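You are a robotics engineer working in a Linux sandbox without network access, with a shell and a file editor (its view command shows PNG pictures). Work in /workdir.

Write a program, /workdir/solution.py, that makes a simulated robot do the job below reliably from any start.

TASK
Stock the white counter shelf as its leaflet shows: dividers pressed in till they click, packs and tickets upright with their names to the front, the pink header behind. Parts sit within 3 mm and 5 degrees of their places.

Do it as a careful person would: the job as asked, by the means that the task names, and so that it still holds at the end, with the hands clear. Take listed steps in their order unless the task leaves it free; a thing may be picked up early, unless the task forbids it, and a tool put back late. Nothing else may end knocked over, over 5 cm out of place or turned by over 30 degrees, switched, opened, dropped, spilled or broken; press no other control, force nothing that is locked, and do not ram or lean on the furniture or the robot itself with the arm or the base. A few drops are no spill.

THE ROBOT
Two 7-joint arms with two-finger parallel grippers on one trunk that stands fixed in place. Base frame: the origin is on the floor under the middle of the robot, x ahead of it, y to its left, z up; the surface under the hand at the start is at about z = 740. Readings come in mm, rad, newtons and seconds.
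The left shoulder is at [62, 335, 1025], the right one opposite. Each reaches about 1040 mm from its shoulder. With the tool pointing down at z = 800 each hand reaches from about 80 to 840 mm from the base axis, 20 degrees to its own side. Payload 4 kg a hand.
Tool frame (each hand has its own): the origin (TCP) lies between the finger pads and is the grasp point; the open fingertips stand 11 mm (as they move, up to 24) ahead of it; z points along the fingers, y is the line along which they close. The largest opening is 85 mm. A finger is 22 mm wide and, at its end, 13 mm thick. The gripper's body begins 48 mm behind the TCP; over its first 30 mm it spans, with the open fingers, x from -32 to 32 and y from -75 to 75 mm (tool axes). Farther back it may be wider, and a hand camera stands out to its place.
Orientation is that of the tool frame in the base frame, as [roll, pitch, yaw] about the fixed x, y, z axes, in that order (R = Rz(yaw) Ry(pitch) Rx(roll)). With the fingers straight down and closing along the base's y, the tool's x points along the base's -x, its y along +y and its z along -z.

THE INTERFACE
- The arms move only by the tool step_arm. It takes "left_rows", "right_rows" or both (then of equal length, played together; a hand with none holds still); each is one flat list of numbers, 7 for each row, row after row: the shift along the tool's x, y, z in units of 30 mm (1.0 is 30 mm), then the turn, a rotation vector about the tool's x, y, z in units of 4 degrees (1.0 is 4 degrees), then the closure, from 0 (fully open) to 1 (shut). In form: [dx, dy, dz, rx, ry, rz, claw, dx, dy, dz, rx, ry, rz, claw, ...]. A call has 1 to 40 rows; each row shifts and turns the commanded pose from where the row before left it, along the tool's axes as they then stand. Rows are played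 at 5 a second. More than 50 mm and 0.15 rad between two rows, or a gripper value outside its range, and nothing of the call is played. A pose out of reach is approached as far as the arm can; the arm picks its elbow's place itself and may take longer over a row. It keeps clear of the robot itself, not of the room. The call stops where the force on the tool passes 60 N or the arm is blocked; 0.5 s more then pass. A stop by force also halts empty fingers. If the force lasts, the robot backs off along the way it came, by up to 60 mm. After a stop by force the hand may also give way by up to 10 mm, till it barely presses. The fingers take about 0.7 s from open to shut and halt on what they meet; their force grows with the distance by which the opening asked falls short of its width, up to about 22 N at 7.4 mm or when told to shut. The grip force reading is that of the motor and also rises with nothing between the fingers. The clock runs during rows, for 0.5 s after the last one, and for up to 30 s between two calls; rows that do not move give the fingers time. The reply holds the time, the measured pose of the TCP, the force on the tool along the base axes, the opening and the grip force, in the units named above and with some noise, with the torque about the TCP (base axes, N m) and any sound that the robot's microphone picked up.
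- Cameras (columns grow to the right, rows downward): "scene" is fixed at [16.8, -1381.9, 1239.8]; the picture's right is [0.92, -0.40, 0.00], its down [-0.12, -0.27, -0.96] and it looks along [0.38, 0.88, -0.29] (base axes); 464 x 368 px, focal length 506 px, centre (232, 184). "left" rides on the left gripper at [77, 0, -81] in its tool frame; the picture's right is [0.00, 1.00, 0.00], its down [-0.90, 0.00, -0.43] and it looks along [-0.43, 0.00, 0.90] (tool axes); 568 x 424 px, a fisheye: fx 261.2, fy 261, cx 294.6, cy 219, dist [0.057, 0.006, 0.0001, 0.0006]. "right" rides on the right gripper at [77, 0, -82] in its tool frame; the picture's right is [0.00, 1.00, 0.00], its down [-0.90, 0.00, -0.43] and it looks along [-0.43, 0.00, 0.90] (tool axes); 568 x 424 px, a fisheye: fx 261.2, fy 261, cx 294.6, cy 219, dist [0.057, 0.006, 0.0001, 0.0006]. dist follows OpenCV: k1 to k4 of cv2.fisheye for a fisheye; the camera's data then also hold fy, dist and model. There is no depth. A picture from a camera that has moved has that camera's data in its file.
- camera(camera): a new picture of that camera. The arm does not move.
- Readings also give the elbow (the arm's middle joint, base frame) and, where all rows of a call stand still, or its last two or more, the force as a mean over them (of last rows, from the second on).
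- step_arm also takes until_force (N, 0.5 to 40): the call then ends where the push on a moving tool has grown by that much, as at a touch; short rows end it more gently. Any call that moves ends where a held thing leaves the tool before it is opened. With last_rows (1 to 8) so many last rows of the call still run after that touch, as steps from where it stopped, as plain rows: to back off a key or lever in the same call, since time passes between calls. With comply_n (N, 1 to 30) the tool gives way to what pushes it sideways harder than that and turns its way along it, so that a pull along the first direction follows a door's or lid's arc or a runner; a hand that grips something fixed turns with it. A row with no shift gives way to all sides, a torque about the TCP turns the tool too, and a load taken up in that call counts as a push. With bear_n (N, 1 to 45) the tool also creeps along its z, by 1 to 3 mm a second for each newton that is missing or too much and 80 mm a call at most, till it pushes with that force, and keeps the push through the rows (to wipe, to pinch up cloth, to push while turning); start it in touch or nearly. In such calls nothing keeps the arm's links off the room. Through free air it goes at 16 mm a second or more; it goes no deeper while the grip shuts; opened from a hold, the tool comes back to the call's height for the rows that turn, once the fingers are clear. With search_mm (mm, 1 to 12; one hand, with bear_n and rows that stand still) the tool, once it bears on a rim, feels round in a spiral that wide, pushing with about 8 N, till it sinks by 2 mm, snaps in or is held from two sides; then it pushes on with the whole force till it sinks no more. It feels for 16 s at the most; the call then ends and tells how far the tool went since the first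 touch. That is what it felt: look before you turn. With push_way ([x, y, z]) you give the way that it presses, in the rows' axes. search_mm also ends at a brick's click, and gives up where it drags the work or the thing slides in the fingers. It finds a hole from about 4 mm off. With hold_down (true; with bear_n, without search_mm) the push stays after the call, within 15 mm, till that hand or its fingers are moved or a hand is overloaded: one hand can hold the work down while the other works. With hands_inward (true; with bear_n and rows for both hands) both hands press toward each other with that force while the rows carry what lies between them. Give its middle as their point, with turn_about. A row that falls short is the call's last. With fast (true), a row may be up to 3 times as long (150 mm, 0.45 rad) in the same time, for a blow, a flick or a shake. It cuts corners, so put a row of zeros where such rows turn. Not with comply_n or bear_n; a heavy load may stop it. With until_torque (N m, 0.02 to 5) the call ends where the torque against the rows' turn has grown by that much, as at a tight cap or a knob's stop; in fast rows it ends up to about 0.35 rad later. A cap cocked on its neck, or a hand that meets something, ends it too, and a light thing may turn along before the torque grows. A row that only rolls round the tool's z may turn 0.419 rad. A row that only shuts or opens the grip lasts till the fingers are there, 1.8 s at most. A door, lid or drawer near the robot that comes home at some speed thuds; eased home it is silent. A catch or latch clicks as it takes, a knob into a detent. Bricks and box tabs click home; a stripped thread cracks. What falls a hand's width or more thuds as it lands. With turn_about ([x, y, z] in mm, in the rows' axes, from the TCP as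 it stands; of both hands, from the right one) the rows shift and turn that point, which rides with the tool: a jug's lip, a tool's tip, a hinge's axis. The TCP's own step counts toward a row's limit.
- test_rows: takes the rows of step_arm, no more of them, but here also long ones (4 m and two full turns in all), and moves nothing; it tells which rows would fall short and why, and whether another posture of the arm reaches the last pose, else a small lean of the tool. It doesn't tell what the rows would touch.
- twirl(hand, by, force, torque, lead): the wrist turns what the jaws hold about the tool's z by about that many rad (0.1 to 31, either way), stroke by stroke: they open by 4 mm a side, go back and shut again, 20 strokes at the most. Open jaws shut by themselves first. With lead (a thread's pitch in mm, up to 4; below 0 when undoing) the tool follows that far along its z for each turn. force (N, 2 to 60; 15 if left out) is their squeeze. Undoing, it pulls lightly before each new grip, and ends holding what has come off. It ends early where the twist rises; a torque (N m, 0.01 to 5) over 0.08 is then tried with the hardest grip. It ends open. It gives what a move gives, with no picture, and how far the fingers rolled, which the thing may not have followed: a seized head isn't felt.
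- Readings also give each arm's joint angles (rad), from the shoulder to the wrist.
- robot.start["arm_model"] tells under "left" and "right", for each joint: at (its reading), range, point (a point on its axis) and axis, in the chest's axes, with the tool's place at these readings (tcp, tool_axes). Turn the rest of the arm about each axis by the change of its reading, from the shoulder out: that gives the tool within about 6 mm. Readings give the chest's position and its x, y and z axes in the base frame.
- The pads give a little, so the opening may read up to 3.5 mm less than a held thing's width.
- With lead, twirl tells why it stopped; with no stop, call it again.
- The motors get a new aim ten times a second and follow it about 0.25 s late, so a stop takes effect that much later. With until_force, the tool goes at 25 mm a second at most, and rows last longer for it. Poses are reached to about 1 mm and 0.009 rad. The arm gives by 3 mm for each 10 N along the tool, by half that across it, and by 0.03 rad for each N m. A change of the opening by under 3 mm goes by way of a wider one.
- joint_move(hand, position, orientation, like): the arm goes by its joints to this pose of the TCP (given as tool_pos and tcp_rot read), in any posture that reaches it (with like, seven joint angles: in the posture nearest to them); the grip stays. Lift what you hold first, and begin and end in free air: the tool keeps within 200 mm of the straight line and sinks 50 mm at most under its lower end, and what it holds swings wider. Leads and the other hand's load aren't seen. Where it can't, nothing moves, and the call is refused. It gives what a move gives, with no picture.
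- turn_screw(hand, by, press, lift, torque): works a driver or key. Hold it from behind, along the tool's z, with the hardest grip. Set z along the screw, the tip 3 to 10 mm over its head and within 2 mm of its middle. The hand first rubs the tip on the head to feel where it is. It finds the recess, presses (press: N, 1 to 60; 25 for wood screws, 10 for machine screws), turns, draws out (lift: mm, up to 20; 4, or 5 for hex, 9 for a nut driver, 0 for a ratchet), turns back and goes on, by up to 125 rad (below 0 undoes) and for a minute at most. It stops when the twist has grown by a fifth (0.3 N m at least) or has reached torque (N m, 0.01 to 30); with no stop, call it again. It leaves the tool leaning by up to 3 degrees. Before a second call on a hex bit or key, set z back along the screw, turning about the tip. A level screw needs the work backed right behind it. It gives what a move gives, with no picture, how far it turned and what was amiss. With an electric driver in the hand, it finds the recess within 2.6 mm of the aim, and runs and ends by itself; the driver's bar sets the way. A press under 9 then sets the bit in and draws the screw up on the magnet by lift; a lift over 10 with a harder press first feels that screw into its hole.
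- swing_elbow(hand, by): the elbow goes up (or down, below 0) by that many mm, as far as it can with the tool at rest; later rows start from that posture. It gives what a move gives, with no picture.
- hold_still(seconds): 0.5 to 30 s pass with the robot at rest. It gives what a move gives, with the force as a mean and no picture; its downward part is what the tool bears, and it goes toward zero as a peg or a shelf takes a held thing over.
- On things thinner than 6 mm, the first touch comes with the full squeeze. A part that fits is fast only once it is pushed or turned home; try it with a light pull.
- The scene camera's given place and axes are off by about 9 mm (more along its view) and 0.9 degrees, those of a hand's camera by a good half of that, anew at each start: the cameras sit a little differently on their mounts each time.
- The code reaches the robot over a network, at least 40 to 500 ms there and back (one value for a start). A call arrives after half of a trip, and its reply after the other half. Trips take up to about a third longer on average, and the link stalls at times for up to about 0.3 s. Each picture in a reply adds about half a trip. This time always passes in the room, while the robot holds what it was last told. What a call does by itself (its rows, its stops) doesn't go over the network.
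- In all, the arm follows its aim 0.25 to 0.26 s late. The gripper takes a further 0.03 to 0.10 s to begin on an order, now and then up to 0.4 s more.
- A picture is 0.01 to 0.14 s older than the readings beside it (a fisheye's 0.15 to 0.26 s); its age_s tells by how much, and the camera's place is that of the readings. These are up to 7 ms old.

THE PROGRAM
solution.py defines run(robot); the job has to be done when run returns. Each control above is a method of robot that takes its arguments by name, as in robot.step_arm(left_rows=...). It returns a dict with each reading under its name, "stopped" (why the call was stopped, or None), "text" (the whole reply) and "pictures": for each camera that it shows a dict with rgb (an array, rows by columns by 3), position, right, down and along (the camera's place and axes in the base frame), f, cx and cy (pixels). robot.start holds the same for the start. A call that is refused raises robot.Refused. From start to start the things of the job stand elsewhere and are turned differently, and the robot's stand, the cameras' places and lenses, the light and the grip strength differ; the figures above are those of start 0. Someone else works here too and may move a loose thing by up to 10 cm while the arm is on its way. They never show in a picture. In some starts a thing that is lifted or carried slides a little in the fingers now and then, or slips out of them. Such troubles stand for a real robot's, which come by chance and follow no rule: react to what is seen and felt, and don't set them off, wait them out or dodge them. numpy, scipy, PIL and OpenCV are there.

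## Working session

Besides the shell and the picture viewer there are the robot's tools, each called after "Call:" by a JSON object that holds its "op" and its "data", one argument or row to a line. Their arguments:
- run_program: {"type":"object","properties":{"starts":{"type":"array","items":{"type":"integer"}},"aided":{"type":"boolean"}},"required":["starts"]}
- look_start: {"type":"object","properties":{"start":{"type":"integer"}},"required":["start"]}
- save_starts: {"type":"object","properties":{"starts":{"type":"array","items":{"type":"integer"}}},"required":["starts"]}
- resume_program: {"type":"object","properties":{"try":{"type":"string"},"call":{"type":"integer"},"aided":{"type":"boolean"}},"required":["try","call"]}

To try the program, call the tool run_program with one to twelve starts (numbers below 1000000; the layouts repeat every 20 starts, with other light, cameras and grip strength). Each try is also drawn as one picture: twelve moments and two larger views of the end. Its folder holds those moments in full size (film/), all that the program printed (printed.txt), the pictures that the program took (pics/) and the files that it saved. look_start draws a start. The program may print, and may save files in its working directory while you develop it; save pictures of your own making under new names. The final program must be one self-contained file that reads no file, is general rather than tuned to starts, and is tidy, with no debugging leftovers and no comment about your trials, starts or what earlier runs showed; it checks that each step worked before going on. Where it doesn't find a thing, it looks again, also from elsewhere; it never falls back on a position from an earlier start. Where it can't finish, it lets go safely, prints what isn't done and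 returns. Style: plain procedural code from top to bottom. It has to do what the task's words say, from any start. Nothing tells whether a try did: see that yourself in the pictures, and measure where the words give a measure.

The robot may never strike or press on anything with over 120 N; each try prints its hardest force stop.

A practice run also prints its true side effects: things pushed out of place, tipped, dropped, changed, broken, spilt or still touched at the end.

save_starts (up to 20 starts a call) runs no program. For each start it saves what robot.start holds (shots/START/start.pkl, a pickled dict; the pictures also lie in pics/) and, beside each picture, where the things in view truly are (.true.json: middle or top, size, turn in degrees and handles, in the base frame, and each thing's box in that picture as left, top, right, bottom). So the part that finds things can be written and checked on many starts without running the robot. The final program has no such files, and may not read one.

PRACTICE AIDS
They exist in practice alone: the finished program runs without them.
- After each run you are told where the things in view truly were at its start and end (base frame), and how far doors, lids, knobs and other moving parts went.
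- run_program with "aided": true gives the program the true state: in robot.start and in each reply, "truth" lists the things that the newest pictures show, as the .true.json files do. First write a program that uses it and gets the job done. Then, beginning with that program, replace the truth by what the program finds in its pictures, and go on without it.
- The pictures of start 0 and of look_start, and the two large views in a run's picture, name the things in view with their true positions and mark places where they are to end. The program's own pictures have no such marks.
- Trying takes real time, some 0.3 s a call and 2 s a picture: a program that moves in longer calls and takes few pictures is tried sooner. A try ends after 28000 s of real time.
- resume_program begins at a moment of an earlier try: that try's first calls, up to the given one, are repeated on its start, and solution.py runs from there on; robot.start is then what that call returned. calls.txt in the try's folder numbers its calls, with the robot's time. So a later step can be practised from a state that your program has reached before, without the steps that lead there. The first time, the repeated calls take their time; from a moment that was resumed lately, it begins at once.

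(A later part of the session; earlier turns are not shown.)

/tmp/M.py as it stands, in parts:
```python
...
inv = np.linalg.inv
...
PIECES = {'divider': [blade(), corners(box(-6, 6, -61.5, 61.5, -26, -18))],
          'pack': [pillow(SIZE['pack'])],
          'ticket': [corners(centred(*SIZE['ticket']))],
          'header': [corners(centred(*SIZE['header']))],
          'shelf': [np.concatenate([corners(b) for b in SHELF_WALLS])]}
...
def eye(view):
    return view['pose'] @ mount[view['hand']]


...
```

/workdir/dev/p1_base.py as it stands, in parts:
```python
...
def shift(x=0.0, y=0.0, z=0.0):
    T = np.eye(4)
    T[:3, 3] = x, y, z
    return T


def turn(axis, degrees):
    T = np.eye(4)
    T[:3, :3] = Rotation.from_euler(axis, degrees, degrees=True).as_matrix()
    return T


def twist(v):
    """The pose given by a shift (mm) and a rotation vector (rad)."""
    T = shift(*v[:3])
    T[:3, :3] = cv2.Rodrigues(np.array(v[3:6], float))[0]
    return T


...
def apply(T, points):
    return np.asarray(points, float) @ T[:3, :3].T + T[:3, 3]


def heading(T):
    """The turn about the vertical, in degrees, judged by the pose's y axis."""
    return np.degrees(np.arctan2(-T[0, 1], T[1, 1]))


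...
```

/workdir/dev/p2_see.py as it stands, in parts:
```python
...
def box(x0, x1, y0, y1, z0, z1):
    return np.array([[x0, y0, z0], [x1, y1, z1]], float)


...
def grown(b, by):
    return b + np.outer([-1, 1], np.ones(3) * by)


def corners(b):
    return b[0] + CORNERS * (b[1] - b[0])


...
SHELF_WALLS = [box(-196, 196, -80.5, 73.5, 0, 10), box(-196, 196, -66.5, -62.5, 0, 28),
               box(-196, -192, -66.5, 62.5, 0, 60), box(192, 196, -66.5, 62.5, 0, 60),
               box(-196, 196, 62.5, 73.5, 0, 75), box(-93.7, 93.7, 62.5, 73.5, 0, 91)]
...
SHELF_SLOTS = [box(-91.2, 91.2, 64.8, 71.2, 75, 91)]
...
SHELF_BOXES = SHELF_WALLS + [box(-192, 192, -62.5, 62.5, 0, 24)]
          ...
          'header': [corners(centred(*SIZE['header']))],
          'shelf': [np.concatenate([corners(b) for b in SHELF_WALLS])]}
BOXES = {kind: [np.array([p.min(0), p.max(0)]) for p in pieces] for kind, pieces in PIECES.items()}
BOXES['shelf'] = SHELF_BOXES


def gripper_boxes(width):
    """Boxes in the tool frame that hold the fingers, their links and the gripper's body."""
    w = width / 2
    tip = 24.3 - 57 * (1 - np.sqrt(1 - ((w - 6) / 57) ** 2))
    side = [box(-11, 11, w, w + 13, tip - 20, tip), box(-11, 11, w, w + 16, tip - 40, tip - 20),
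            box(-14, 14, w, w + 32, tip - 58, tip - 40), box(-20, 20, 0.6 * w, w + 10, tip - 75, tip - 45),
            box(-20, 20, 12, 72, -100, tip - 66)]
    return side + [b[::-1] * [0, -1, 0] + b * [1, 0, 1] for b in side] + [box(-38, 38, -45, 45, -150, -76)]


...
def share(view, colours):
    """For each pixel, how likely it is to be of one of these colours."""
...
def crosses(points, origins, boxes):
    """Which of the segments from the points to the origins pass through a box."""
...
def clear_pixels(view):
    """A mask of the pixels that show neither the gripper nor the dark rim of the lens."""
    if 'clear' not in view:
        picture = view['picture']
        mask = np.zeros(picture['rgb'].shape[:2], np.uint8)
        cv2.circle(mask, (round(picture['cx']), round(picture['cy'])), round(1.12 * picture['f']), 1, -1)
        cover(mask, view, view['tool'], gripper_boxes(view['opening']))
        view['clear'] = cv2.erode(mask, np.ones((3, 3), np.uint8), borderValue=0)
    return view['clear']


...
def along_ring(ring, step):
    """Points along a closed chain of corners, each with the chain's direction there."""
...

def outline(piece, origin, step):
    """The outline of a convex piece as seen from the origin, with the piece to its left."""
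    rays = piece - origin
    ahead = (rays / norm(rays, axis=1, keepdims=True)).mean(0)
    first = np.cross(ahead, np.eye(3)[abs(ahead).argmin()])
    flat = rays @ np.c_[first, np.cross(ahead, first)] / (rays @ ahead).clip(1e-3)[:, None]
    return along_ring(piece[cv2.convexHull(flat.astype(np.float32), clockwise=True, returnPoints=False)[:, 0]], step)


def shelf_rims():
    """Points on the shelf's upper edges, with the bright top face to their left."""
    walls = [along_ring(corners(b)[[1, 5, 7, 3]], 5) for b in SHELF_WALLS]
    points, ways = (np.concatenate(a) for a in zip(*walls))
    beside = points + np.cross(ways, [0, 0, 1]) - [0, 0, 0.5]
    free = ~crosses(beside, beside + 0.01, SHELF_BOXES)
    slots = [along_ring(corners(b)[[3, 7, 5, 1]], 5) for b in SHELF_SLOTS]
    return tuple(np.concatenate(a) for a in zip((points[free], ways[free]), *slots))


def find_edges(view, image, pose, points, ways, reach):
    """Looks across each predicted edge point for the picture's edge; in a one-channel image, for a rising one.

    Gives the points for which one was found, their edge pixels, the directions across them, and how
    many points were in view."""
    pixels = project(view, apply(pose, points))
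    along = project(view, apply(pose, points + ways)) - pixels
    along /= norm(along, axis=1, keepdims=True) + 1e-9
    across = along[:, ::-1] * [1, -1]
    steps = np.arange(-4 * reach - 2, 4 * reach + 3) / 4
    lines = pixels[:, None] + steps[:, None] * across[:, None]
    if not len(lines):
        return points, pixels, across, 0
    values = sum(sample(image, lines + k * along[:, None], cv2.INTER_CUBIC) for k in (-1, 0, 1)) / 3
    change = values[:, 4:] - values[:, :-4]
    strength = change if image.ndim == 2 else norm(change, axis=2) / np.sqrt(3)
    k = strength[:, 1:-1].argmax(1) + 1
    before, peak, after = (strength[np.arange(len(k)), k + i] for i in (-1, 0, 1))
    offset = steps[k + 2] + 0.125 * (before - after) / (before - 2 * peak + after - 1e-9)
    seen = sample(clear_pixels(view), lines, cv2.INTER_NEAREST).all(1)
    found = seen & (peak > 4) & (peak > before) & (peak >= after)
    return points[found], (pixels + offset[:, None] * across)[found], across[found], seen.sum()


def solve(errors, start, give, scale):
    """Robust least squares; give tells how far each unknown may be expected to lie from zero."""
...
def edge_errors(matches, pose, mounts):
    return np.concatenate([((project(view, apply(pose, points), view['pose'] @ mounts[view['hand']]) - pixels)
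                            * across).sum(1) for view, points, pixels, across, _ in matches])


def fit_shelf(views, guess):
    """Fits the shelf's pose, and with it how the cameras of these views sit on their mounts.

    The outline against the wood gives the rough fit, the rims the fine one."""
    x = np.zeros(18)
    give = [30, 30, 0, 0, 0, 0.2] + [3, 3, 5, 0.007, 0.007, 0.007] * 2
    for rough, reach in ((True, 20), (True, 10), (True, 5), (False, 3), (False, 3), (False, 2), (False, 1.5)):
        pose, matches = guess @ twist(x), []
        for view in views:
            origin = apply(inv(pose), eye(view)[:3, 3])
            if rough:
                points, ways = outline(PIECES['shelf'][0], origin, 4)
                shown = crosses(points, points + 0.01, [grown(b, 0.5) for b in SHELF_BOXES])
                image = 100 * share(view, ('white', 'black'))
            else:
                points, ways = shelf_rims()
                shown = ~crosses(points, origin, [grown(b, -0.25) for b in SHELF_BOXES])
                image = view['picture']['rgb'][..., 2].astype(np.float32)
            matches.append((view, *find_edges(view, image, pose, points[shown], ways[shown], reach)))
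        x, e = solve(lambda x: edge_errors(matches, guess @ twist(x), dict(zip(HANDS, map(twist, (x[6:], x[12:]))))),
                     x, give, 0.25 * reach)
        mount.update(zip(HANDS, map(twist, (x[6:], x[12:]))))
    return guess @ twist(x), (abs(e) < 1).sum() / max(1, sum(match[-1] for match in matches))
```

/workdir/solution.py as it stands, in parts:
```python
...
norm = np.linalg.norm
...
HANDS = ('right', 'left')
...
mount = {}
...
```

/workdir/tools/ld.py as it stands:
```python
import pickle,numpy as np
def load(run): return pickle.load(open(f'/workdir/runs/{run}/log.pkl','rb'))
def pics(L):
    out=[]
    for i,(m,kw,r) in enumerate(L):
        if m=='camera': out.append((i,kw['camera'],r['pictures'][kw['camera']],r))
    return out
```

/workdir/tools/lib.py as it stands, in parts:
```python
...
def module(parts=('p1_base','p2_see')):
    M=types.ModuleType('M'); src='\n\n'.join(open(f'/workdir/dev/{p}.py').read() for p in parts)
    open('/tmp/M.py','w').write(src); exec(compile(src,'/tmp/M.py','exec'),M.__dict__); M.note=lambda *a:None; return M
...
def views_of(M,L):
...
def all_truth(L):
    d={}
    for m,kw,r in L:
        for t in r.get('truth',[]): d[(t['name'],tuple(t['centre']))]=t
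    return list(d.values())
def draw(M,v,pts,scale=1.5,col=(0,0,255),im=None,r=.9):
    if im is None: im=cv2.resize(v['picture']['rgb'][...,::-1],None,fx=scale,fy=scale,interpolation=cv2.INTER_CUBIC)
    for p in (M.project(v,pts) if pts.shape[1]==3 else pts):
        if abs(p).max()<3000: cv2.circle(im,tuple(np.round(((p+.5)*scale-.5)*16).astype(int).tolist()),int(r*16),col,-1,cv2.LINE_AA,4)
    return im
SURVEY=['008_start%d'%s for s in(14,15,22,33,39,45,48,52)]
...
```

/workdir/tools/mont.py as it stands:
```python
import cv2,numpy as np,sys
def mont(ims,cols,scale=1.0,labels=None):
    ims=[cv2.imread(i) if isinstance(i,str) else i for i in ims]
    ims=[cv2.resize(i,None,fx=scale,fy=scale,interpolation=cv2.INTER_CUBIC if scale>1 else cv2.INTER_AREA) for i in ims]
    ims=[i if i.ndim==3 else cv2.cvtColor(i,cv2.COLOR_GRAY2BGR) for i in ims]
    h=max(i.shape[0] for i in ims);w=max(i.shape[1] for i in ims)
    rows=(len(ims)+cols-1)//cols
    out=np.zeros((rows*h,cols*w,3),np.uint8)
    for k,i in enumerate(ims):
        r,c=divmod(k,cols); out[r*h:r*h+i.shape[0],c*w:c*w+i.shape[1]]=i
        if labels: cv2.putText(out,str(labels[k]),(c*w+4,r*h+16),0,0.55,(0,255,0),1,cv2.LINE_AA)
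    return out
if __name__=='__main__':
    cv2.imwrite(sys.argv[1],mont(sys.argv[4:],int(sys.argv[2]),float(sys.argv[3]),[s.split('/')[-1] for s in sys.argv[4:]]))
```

View /workdir/view/a.png

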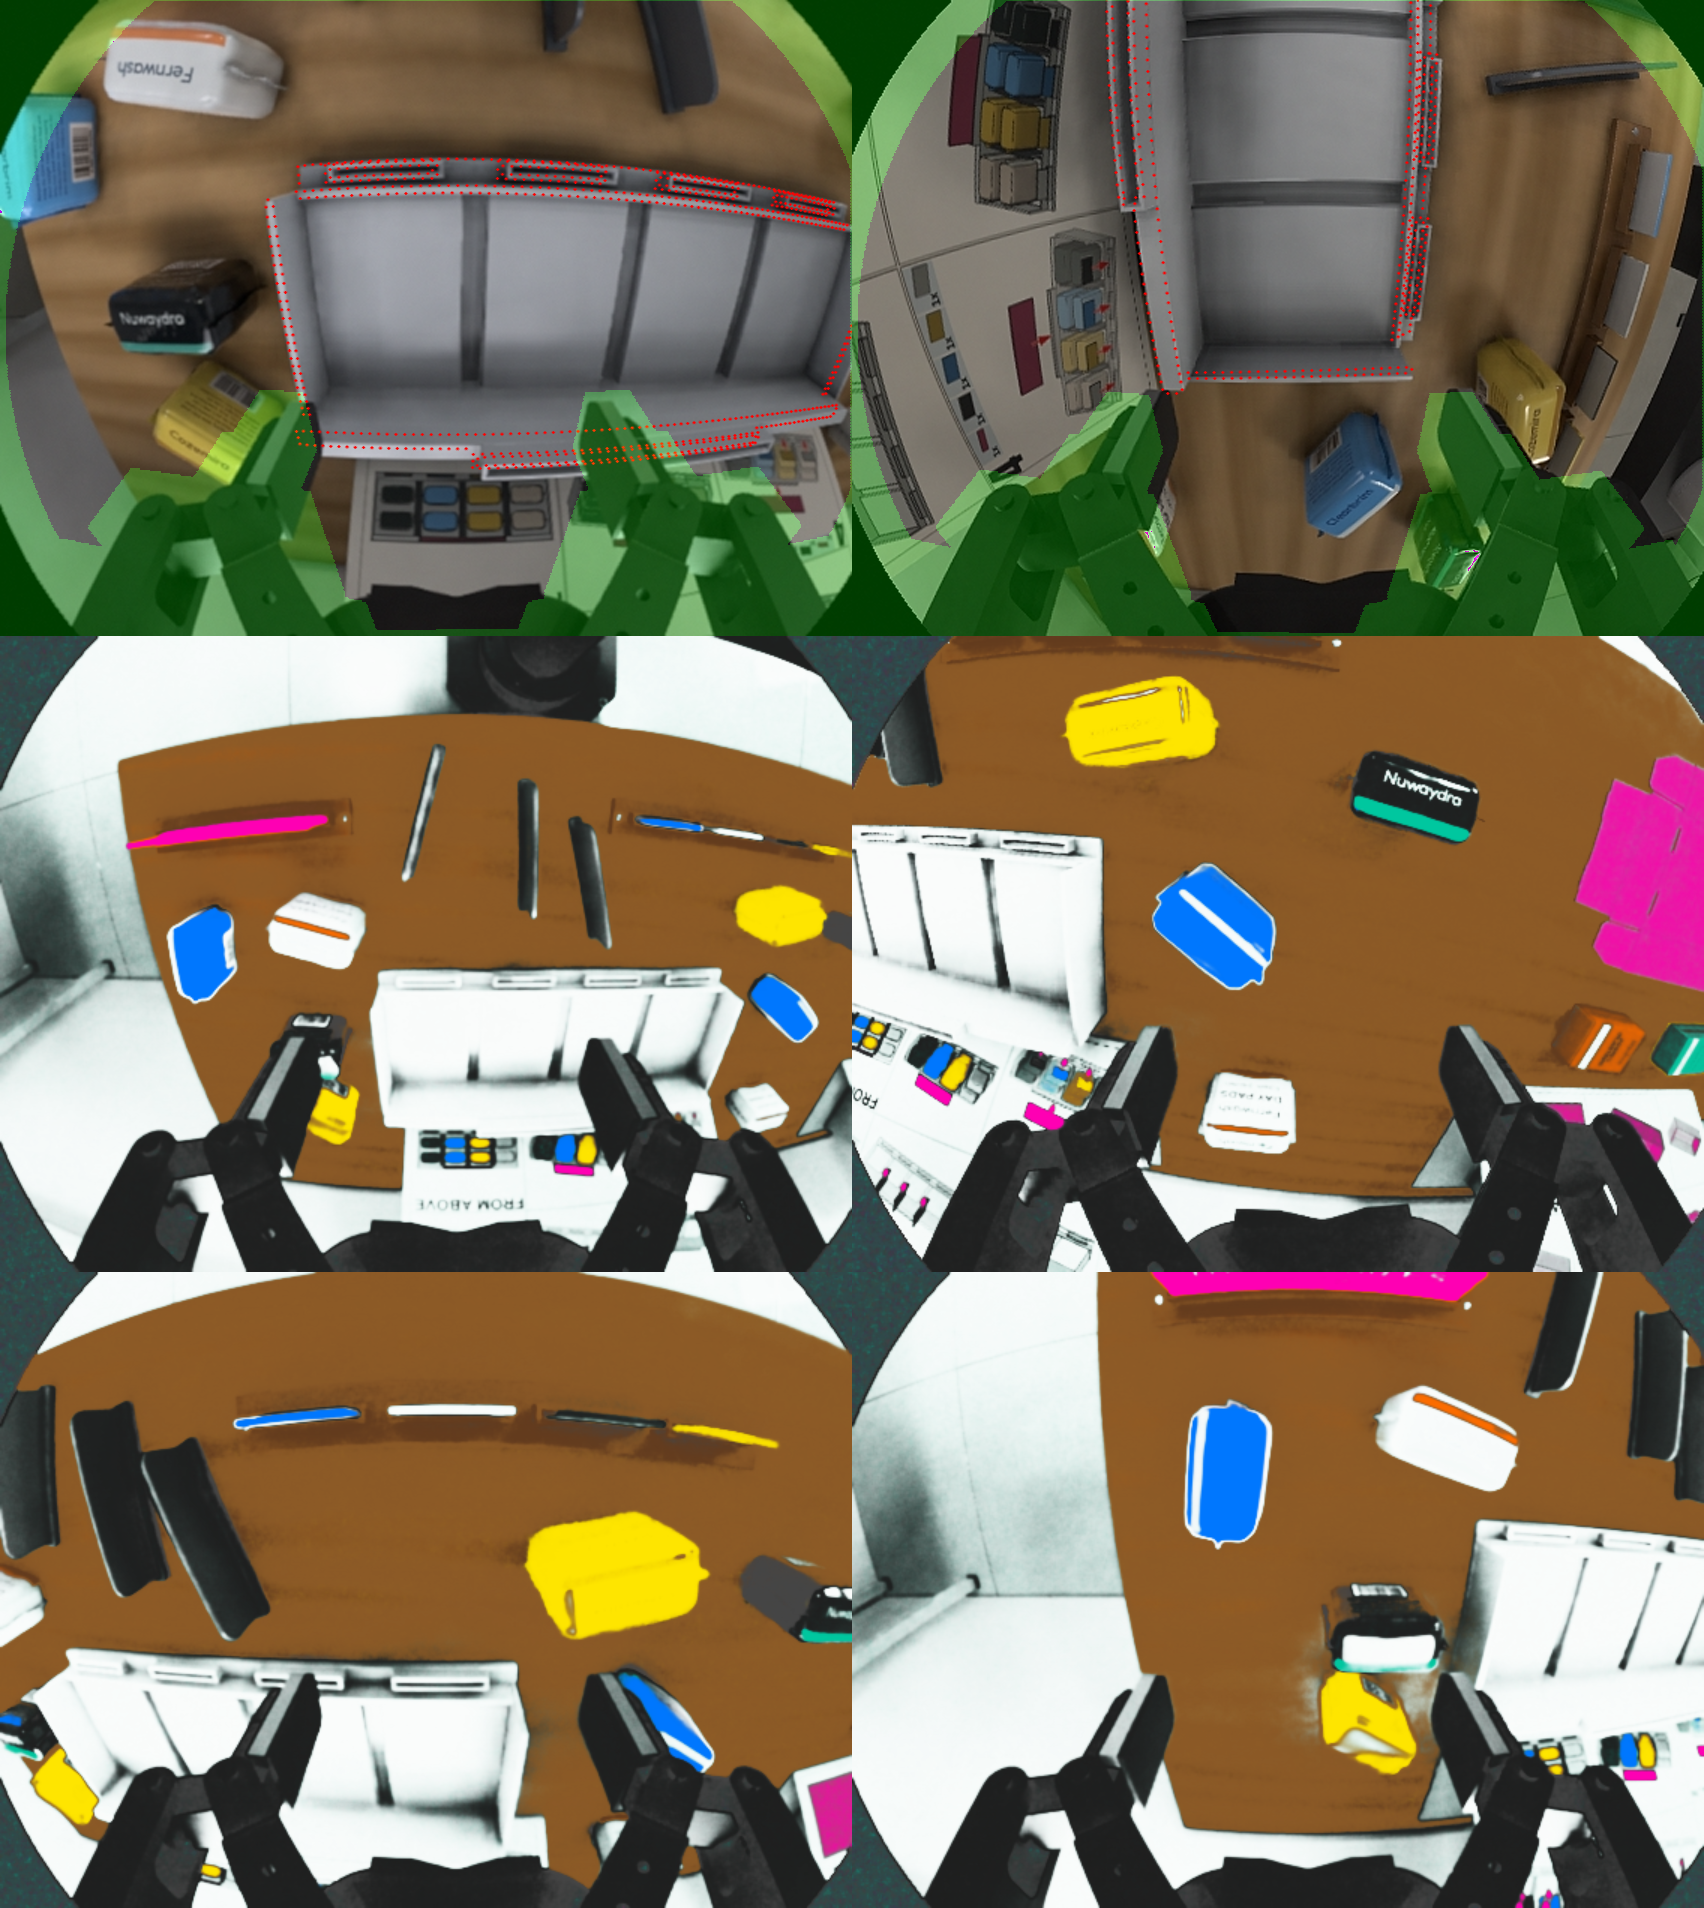

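```bash
cd /workdir/tools; cat > t3.py <<'E'
from lib import *
M=module()
run=sys.argv[1]
L=load(run);V=views_of(M,L);t=[t for t in all_truth(L) if 'shelf' in t['name']][0]
G=M.shift(*t['centre'][:2],740)@M.turn('z',t['yaw'])@M.shift(0,2,0)
out=[]
for i in(2,3,5,6,7,15,16,17):
    view=V[i];origin=M.apply(M.inv(G),M.eye(view)[:3,3])
    points,ways=M.outline(M.PIECES['shelf'][0],origin,4)
    shown=M.crosses(points,points+.01,[M.grown(b,.5) for b in M.SHELF_BOXES])
    p,q,n,c=M.find_edges(view,20*M.share(view,('white','black')),G,points[shown],ways[shown],20)
    im=draw(M,view,M.apply(G,points[shown]),1);im=draw(M,view,q,1,(0,255,0),im);out.append(im)
cv2.imwrite('/workdir/view/a.png',mont(out,3))
E
python t3.py 008_start14
```

```text
(no output)
```

View /workdir/view/a.png

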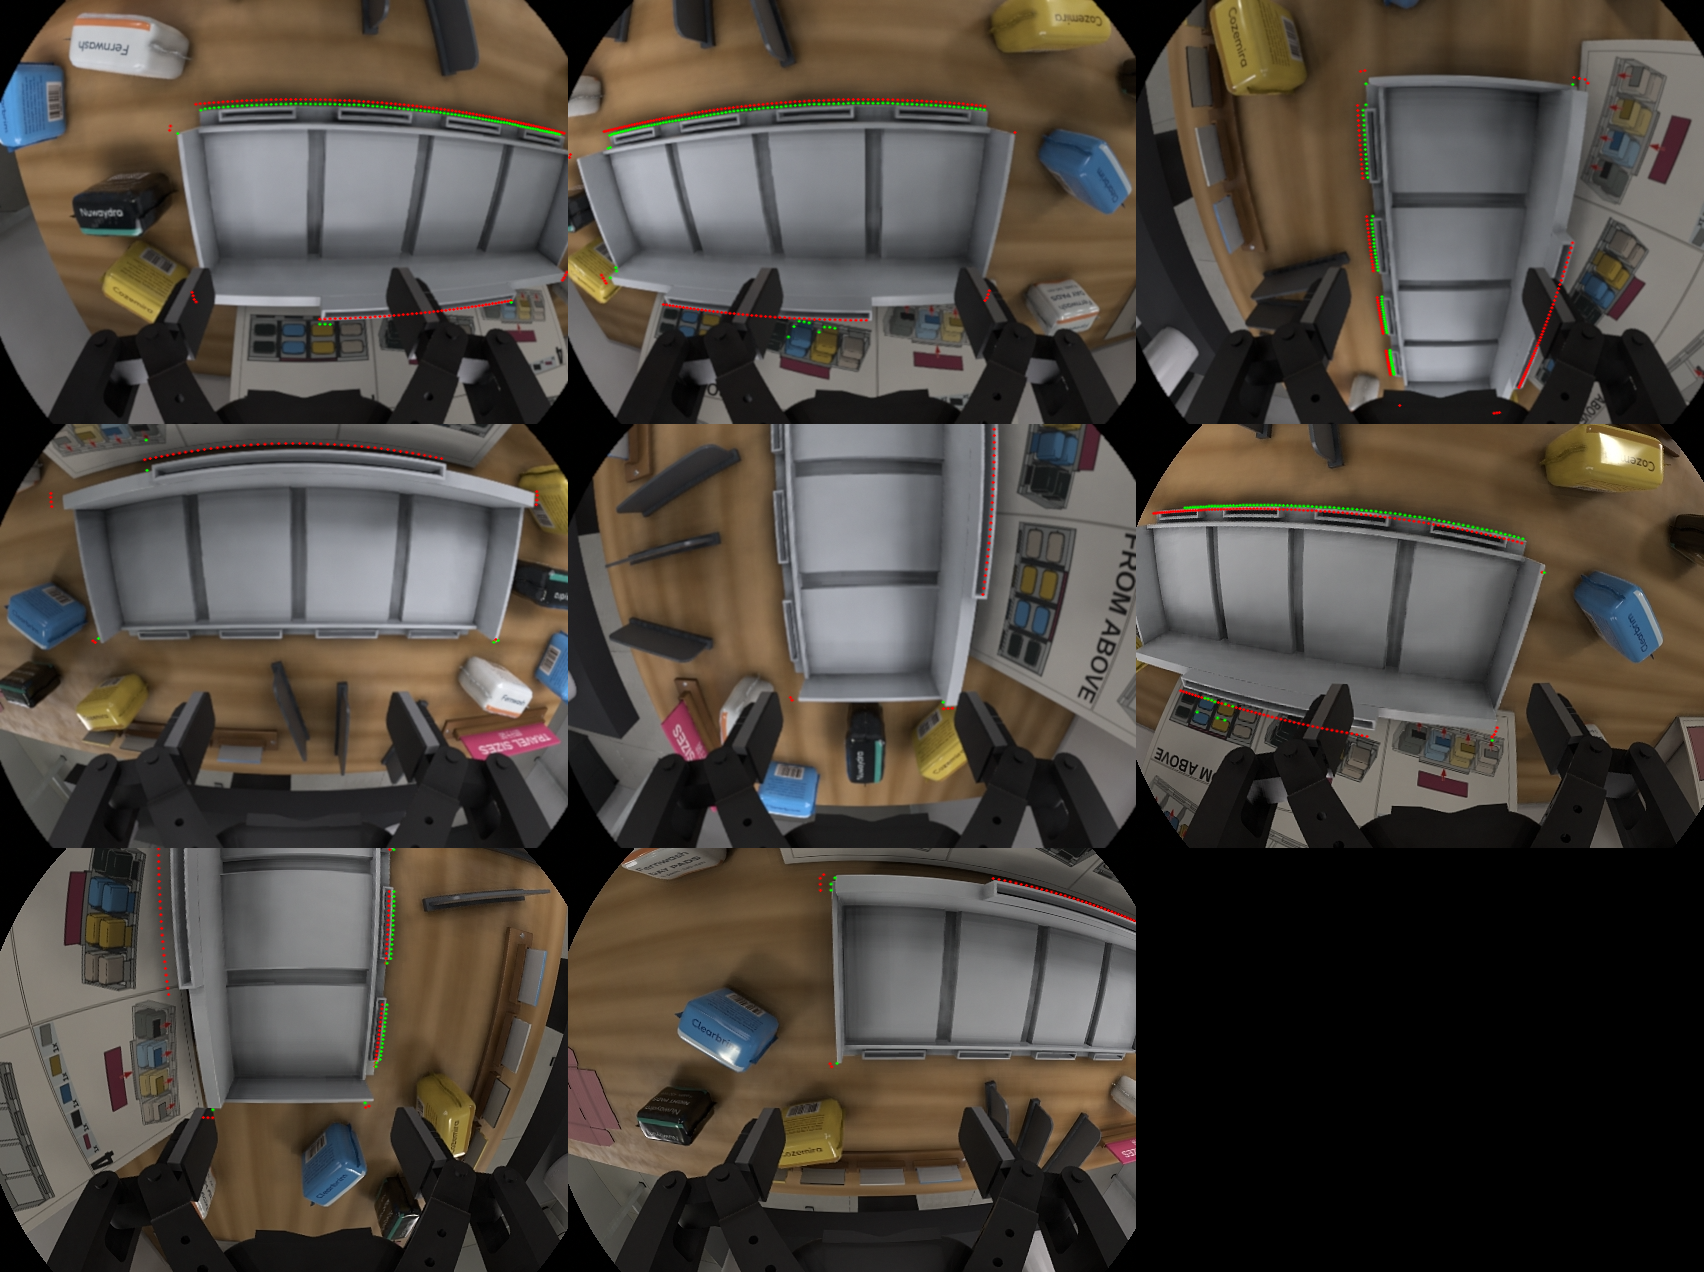

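```bash
cd /workdir; python - <<'E'
s=open('dev/p2_see.py').read()
s=s.replace("""          'shelf': [np.concatenate([corners(b) for b in SHELF_WALLS])]}""","""          'shelf': [corners(b) for b in SHELF_BOXES]}""").replace("BOXES['shelf'] = SHELF_BOXES\n","")
a=s.index("def outline(");b=s.index("def shelf_rims")
s=s[:a]+'''def outline(kind, origin, step):
    """Points on a shape's outline as seen from the origin, with the shape to their left."""
    found = []
    for i, piece in enumerate(PIECES[kind]):
        rays = piece - origin
        ahead = (rays / norm(rays, axis=1, keepdims=True)).mean(0)
        first = np.cross(ahead, np.eye(3)[abs(ahead).argmin()])
        flat = rays @ np.c_[first, np.cross(ahead, first)] / (rays @ ahead).clip(1e-3)[:, None]
        hull = cv2.convexHull(flat.astype(np.float32), clockwise=True, returnPoints=False)[:, 0]
        points, ways = along_ring(piece[hull], step)
        outward = np.cross(points - origin, ways)
        beside = points + 0.7 * outward / (norm(outward, axis=1, keepdims=True) + 1e-9)
        free = ~crosses(origin + 9 * (beside - origin), origin, BOXES[kind][:i] + BOXES[kind][i + 1:])
        found.append((points[free], ways[free]))
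    return tuple(np.concatenate(a) for a in zip(*found))


'''+s[b:]
s=s.replace("""                points, ways = outline(PIECES['shelf'][0], origin, 4)
                shown = crosses(points, points + 0.01, [grown(b, 0.5) for b in SHELF_BOXES])
                image = 100 * share(view, ('white', 'black'))
            else:
                points, ways = shelf_rims()
                shown = ~crosses(points, origin, [grown(b, -0.25) for b in SHELF_BOXES])
""","""                points, ways = outline('shelf', origin, 4)
                image = -20 * share(view, ['wood'])
            else:
                points, ways = shelf_rims(origin)
""").replace("points[shown], ways[shown], reach","points, ways, reach")
a=s.index("def shelf_rims");b=s.index("def find_edges")
s=s[:a]+'''def shelf_rims(origin):
    """Points on those upper edges of the shelf that show from the origin, with the top face to their left."""
    rims = [along_ring(corners(b)[[3, 7, 5, 1]], 5) for b in SHELF_SLOTS]
    for b in SHELF_WALLS:
        points, ways = along_ring(corners(b)[[1, 5, 7, 3]], 5)
        beside = points + np.cross(ways, [0, 0, 1]) - [0, 0, 0.5]
        free = ~crosses(beside, beside + 0.01, SHELF_BOXES)
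        rims.append((points[free], ways[free]))
    points, ways = (np.concatenate(a) for a in zip(*rims))
    shown = ~crosses(points, origin, [grown(b, -0.25) for b in SHELF_BOXES])
    return points[shown], ways[shown]


'''+s[b:]
s=s.replace("""        mount.update(zip(HANDS, map(twist, (x[6:], x[12:]))))
""","""        mount.update(zip(HANDS, map(twist, (x[6:], x[12:]))))
        for view in views:
            view.pop('clear', None)
""")
s=s.replace("view['clear'] = cv2.erode(mask, np.ones((3, 3), np.uint8), borderValue=0)","view['clear'] = cv2.erode(mask, np.ones((5, 5), np.uint8), borderValue=0)").replace("box(-38, 38, -45, 45, -150, -76)","box(-38, 38, -45, 45, -150, -72)")
open('dev/p2_see.py','w').write(s)
s=open('tools/t1.py').read()
s=s[:s.index("out=[]")].replace("[::-1]","")
open('tools/t1.py','w').write(s)
E
cd tools; python t1.py
```

```text
008_start14 5 [0.568 1.089] 0.29 0.89 [-2.472 -0.017 -4.684] [ 7.309 -6.382 -2.847] 1.6
008_start14 3 [ 0.641 -0.939] -0.04 0.95 [-5.019  3.114 -3.191] [-0.451  1.632  3.705] 0.9
008_start14 8 [0.595 0.931] 0.42 0.88 [-2.734  0.045 -4.594] [ 7.409 -5.561 -3.811] 1.5
008_start15 5 [0.069 0.759] 0.24 0.93 [ 0.561  3.146 -5.411] [ 6.44  -0.346 -8.915] 1.5
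008_start15 3 [ 1.612 -0.412] 0.21 0.9 [-2.14   5.103 -7.754] [-8.326  0.319  2.619] 0.9
008_start15 8 [0.138 0.65 ] 0.34 0.87 [ 0.298  3.158 -5.341] [ 6.547  0.585 -9.839] 1.5
008_start22 5 [0.607 0.731] 0.36 0.95 [ 2.561  0.244 -8.726] [-0.413  2.366 -6.078] 1.5
008_start22 3 [ 0.45  -0.518] 0.35 0.87 [ 2.221 -1.606  3.289] [-2.519  0.814  5.418] 0.9
008_start22 8 [0.575 0.636] 0.48 0.88 [ 2.469  0.063 -8.795] [-1.109  2.879 -7.093] 1.5
008_start33 5 [ 0.211 -0.307] -0.37 0.91 [ 3.146 -1.992 -0.18 ] [5.475 0.041 0.706] 1.5
008_start33 3 [-1.125 -0.443] -0.27 0.9 [-0.685 -3.028 -0.306] [-2.605  3.678 -5.749] 0.9
008_start33 8 [ 0.127 -0.336] -0.34 0.88 [ 3.131 -1.999 -0.164] [5.495 0.143 0.345] 1.5
008_start39 5 [0.746 0.814] 0.29 0.92 [ -2.202  -0.588 -12.111] [2.164 0.74  3.154] 1.5
008_start39 3 [ 0.58  -1.481] 0.28 0.95 [ 4.342  6.1   -1.138] [ 5.183 -5.129 -2.797] 0.9
008_start39 8 [ 0.626 -1.496] 0.26 0.92 [ -2.707  -2.277 -12.99 ] [3.858 0.944 3.631] 1.5
008_start45 5 [0.348 0.911] -0.42 0.95 [2.186 4.5   0.886] [ 4.728  2.715 -2.945] 1.5
008_start45 3 [-0.461  0.243] -0.24 0.93 [-4.889  6.033 -7.52 ] [ 4.781 -1.43  -7.421] 0.9
008_start45 8 [0.24 0.84] -0.34 0.9 [2.114 4.429 0.902] [ 4.532  3.056 -3.727] 1.5
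008_start48 5 [1.038 1.142] 0.32 0.87 [ 1.756  1.057 -0.384] [-1.004 -2.957  7.122] 1.5
008_start48 3 [ 1.647 -1.698] -0.06 0.93 [ 2.586 -6.723 -3.565] [0.285 0.474 9.444] 0.9
008_start48 8 [1.036 0.848] 0.61 0.83 [ 1.463  1.488 -0.179] [ 0.687 -0.846  3.733] 1.6
008_start52 5 [0.333 0.741] 0.07 0.95 [0.552 4.707 1.221] [-0.376  4.603 -3.449] 1.5
008_start52 3 [ 1.419 -0.382] -0.37 0.87 [-0.204 -3.275 -7.154] [-2.152 -4.205 13.566] 0.9
008_start52 8 [1.133 0.788] 0.11 0.91 [-0.232  4.326  1.177] [-2.484  4.788 -3.765] 1.4
```

```bash
cd /workdir/tools; cat > t4.py <<'E'
from lib import *
import copy
M=module()
def collect(V,S,idx,reach=1.5):
    out=[]
    for i in idx:
        v=V[i];v.pop('clear',None);p,w=M.shelf_rims(M.apply(M.inv(S),M.eye(v)[:3,3]))
        out.append((v,*M.find_edges(v,v['picture']['rgb'][...,2].astype(np.float32),S,p,w,reach)))
    return out
for run in SURVEY:
    L=load(run);V=views_of(M,L);t=[t for t in all_truth(L) if 'shelf' in t['name']][0]
    G=M.shift(*t['centre'][:2],740)@M.turn('z',t['yaw'])@M.shift(0,2,0)
    for h,idx in(('right',[1,2,3,4,5,6,7,8,9,10]),('left',[0,13,14,15,16,17])):
        for k in M.HANDS: M.mount[k]=np.eye(4)
        S,q=M.fit_shelf([V[i] for i in idx],G)
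        m0=M.mount[h].copy();mt=collect(V,S,idx,2)
        base={id(v):dict(v['picture']) for v,*_ in mt}
        def err(x):
            for v,*_ in mt:
                b=base[id(v)];v['picture']=dict(b,f=b['f']*(1+x[12]),fy=b['fy']*(1+x[12]),cx=b['cx']+x[13],cy=b['cy']+x[14],dist=b['dist']+[x[15],0,0,0])
            return M.edge_errors(mt,S@M.twist(x[:6]),{h:m0@M.twist(x[6:12])})
        line=f'{run[4:]} {h[0]}'
        for name,give in(('base',[9,9,0,0,0,.1]+[9,9,9,.1,.1,.1]+[0]*4),('intr',[9,9,0,0,0,.1]+[9,9,9,.1,.1,.1]+[.1,9,9,.1]),('all',[9,9,9,.1,.1,.1]+[9,9,9,.1,.1,.1]+[.1,9,9,.1])):
            x=np.zeros(16)
            for _ in range(2): x,e=M.solve(err,x,give,.4)
            S2=S@M.twist(x[:6])
            line+=f' |{name} {np.median(abs(e)):.3f} {(M.inv(G)@S2)[:3,3].round(1)} {M.heading(S2)-t["yaw"]:.2f}'+(f' {(x[12:]*[100,1,1,100]).round(2)}' if name!='base' else '')+(f' {(x[3:5]*1000).round(1)}' if name=='all' else '')
        print(line)
E
python t4.py
```

```text
start14 r |base 0.261 [0.6 1.1 0. ] 0.24 |intr 0.250 [0.6 1.2 0. ] 0.24 [ 0.3  -0.76 -0.28 -0.15] |all 0.239 [ 0.6  1.1 18.9] 0.24 [ 0.4  -0.62 -0.27 -0.17] [-2.6 -0.4]
start14 l |base 0.277 [ 0.6 -0.4  0. ] 0.19 |intr 0.271 [ 0.5 -0.3  0. ] 0.21 [ 0.25 -0.46  0.88 -0.07] |all 0.265 [ 0.6 -0.4  0.2] 0.18 [ 0.27 -0.99  0.53 -0.12] [ 1.3 -1.5]
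start15 r |base 0.251 [0.1 0.7 0. ] 0.24 |intr 0.248 [0.1 0.8 0. ] 0.25 [ 0.37  0.83 -0.08 -0.21] |all 0.247 [ 0.1  0.8 -1.6] 0.24 [ 0.36  0.69 -0.11 -0.22] [ 0.4 -0.9]
start15 l |base 0.223 [ 1.6 -0.3  0. ] 0.26 |intr 0.221 [ 1.5 -0.2  0. ] 0.28 [ 0.18 -0.28  0.66 -0.05] |all 0.207 [ 1.6 -0.4  0.8] 0.24 [ 0.39 -0.76 -0.23 -0.24] [-2.9 -2.7]
start22 r |base 0.257 [0.6 0.8 0. ] 0.28 |intr 0.249 [0.6 0.8 0. ] 0.29 [ 0.4   1.06  0.1  -0.24] |all 0.240 [ 0.7  0.7 -6. ] 0.32 [ 0.47  1.01  0.03 -0.26] [-2.   1.7]
start22 l |base 0.315 [ 0.5 -0.8  0. ] 0.25 |intr 0.302 [ 0.5 -0.8  0. ] 0.22 [ 0.36  1.06 -0.38 -0.39] |all 0.306 [ 0.5 -0.7 -1.4] 0.23 [ 0.35  1.2  -0.19 -0.35] [0.8 0.4]
start33 r |base 0.257 [ 0.2 -0.3  0. ] -0.32 |intr 0.249 [ 0.3 -0.3  0. ] -0.32 [ 0.33 -0.43  0.64 -0.16] |all 0.247 [ 0.3 -0.3 -8.2] -0.32 [ 0.36 -0.46  0.55 -0.17] [-0.6 -0. ]
start33 l |base 0.236 [-1.1 -0.5  0. ] -0.29 |intr 0.233 [-1.1 -0.5  0. ] -0.28 [ 0.34 -0.53  0.35 -0.17] |all 0.228 [-1.  -0.6 -3. ] -0.32 [ 0.45 -1.07 -0.1  -0.26] [ 0.1 -1.6]
start39 r |base 0.255 [0.8 0.7 0. ] 0.36 |intr 0.248 [0.8 0.7 0. ] 0.34 [ 0.05 -0.05  1.39  0.01] |all 0.240 [0.8 0.6 3. ] 0.36 [ 0.04 -0.14  1.3   0.05] [-2.6  0.5]
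start39 l |base 0.206 [ 0.5 -1.2  0. ] 0.39 |intr 0.196 [ 0.5 -1.1  0. ] 0.41 [ 0.09  0.07  0.63 -0.05] |all 0.197 [ 0.6 -1.2  1.6] 0.36 [ 0.33 -0.72  0.15 -0.19] [ 1.8 -2. ]
start45 r |base 0.241 [0.4 0.9 0. ] -0.46 |intr 0.235 [0.4 1.  0. ] -0.45 [ 0.53  0.02  0.32 -0.26] |all 0.235 [ 0.4  1.  -1.7] -0.45 [ 0.51  0.07  0.34 -0.25] [0.7 0.3]
start45 l |base 0.262 [-0.3 -0.4  0. ] -0.50 |intr 0.251 [-0.4 -0.4  0. ] -0.50 [ 0.33 -0.59  0.51 -0.2 ] |all 0.249 [-0.3 -0.4 -4.4] -0.51 [ 0.37 -0.84  0.4  -0.22] [ 1.3 -0.6]
start48 r |base 0.295 [1.  1.2 0. ] 0.31 |intr 0.294 [1.  1.2 0. ] 0.31 [ 0.48 -1.28  0.23 -0.21] |all 0.294 [ 1.   1.2 -7.2] 0.31 [ 0.5  -1.34  0.2  -0.21] [-0.8 -0.2]
start48 l |base 0.240 [ 1.5 -0.9  0. ] 0.25 |intr 0.241 [ 1.5 -0.9  0. ] 0.25 [ 0.22 -0.55  0.22 -0.14] |all 0.235 [ 1.5 -1.   0.2] 0.22 [ 0.3  -1.03 -0.04 -0.2 ] [ 1.5 -1.4]
start52 r |base 0.269 [-0.2  0.8  0. ] 0.04 |intr 0.261 [-0.2  0.7  0. ] 0.04 [-0.19 -0.95  0.29 -0.02] |all 0.261 [-0.4  0.8 -8.8] 0.06 [-0.11 -0.83  0.19 -0.04] [-1.8  0.8]
start52 l |base 0.268 [1.2 0.9 0. ] 0.16 |intr 0.260 [1.2 1.  0. ] 0.17 [-0.   -0.74  0.47 -0.01] |all 0.255 [1.3 0.9 2.6] 0.12 [ 0.2  -1.59  0.04 -0.13] [ 1.8 -2.6]
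```

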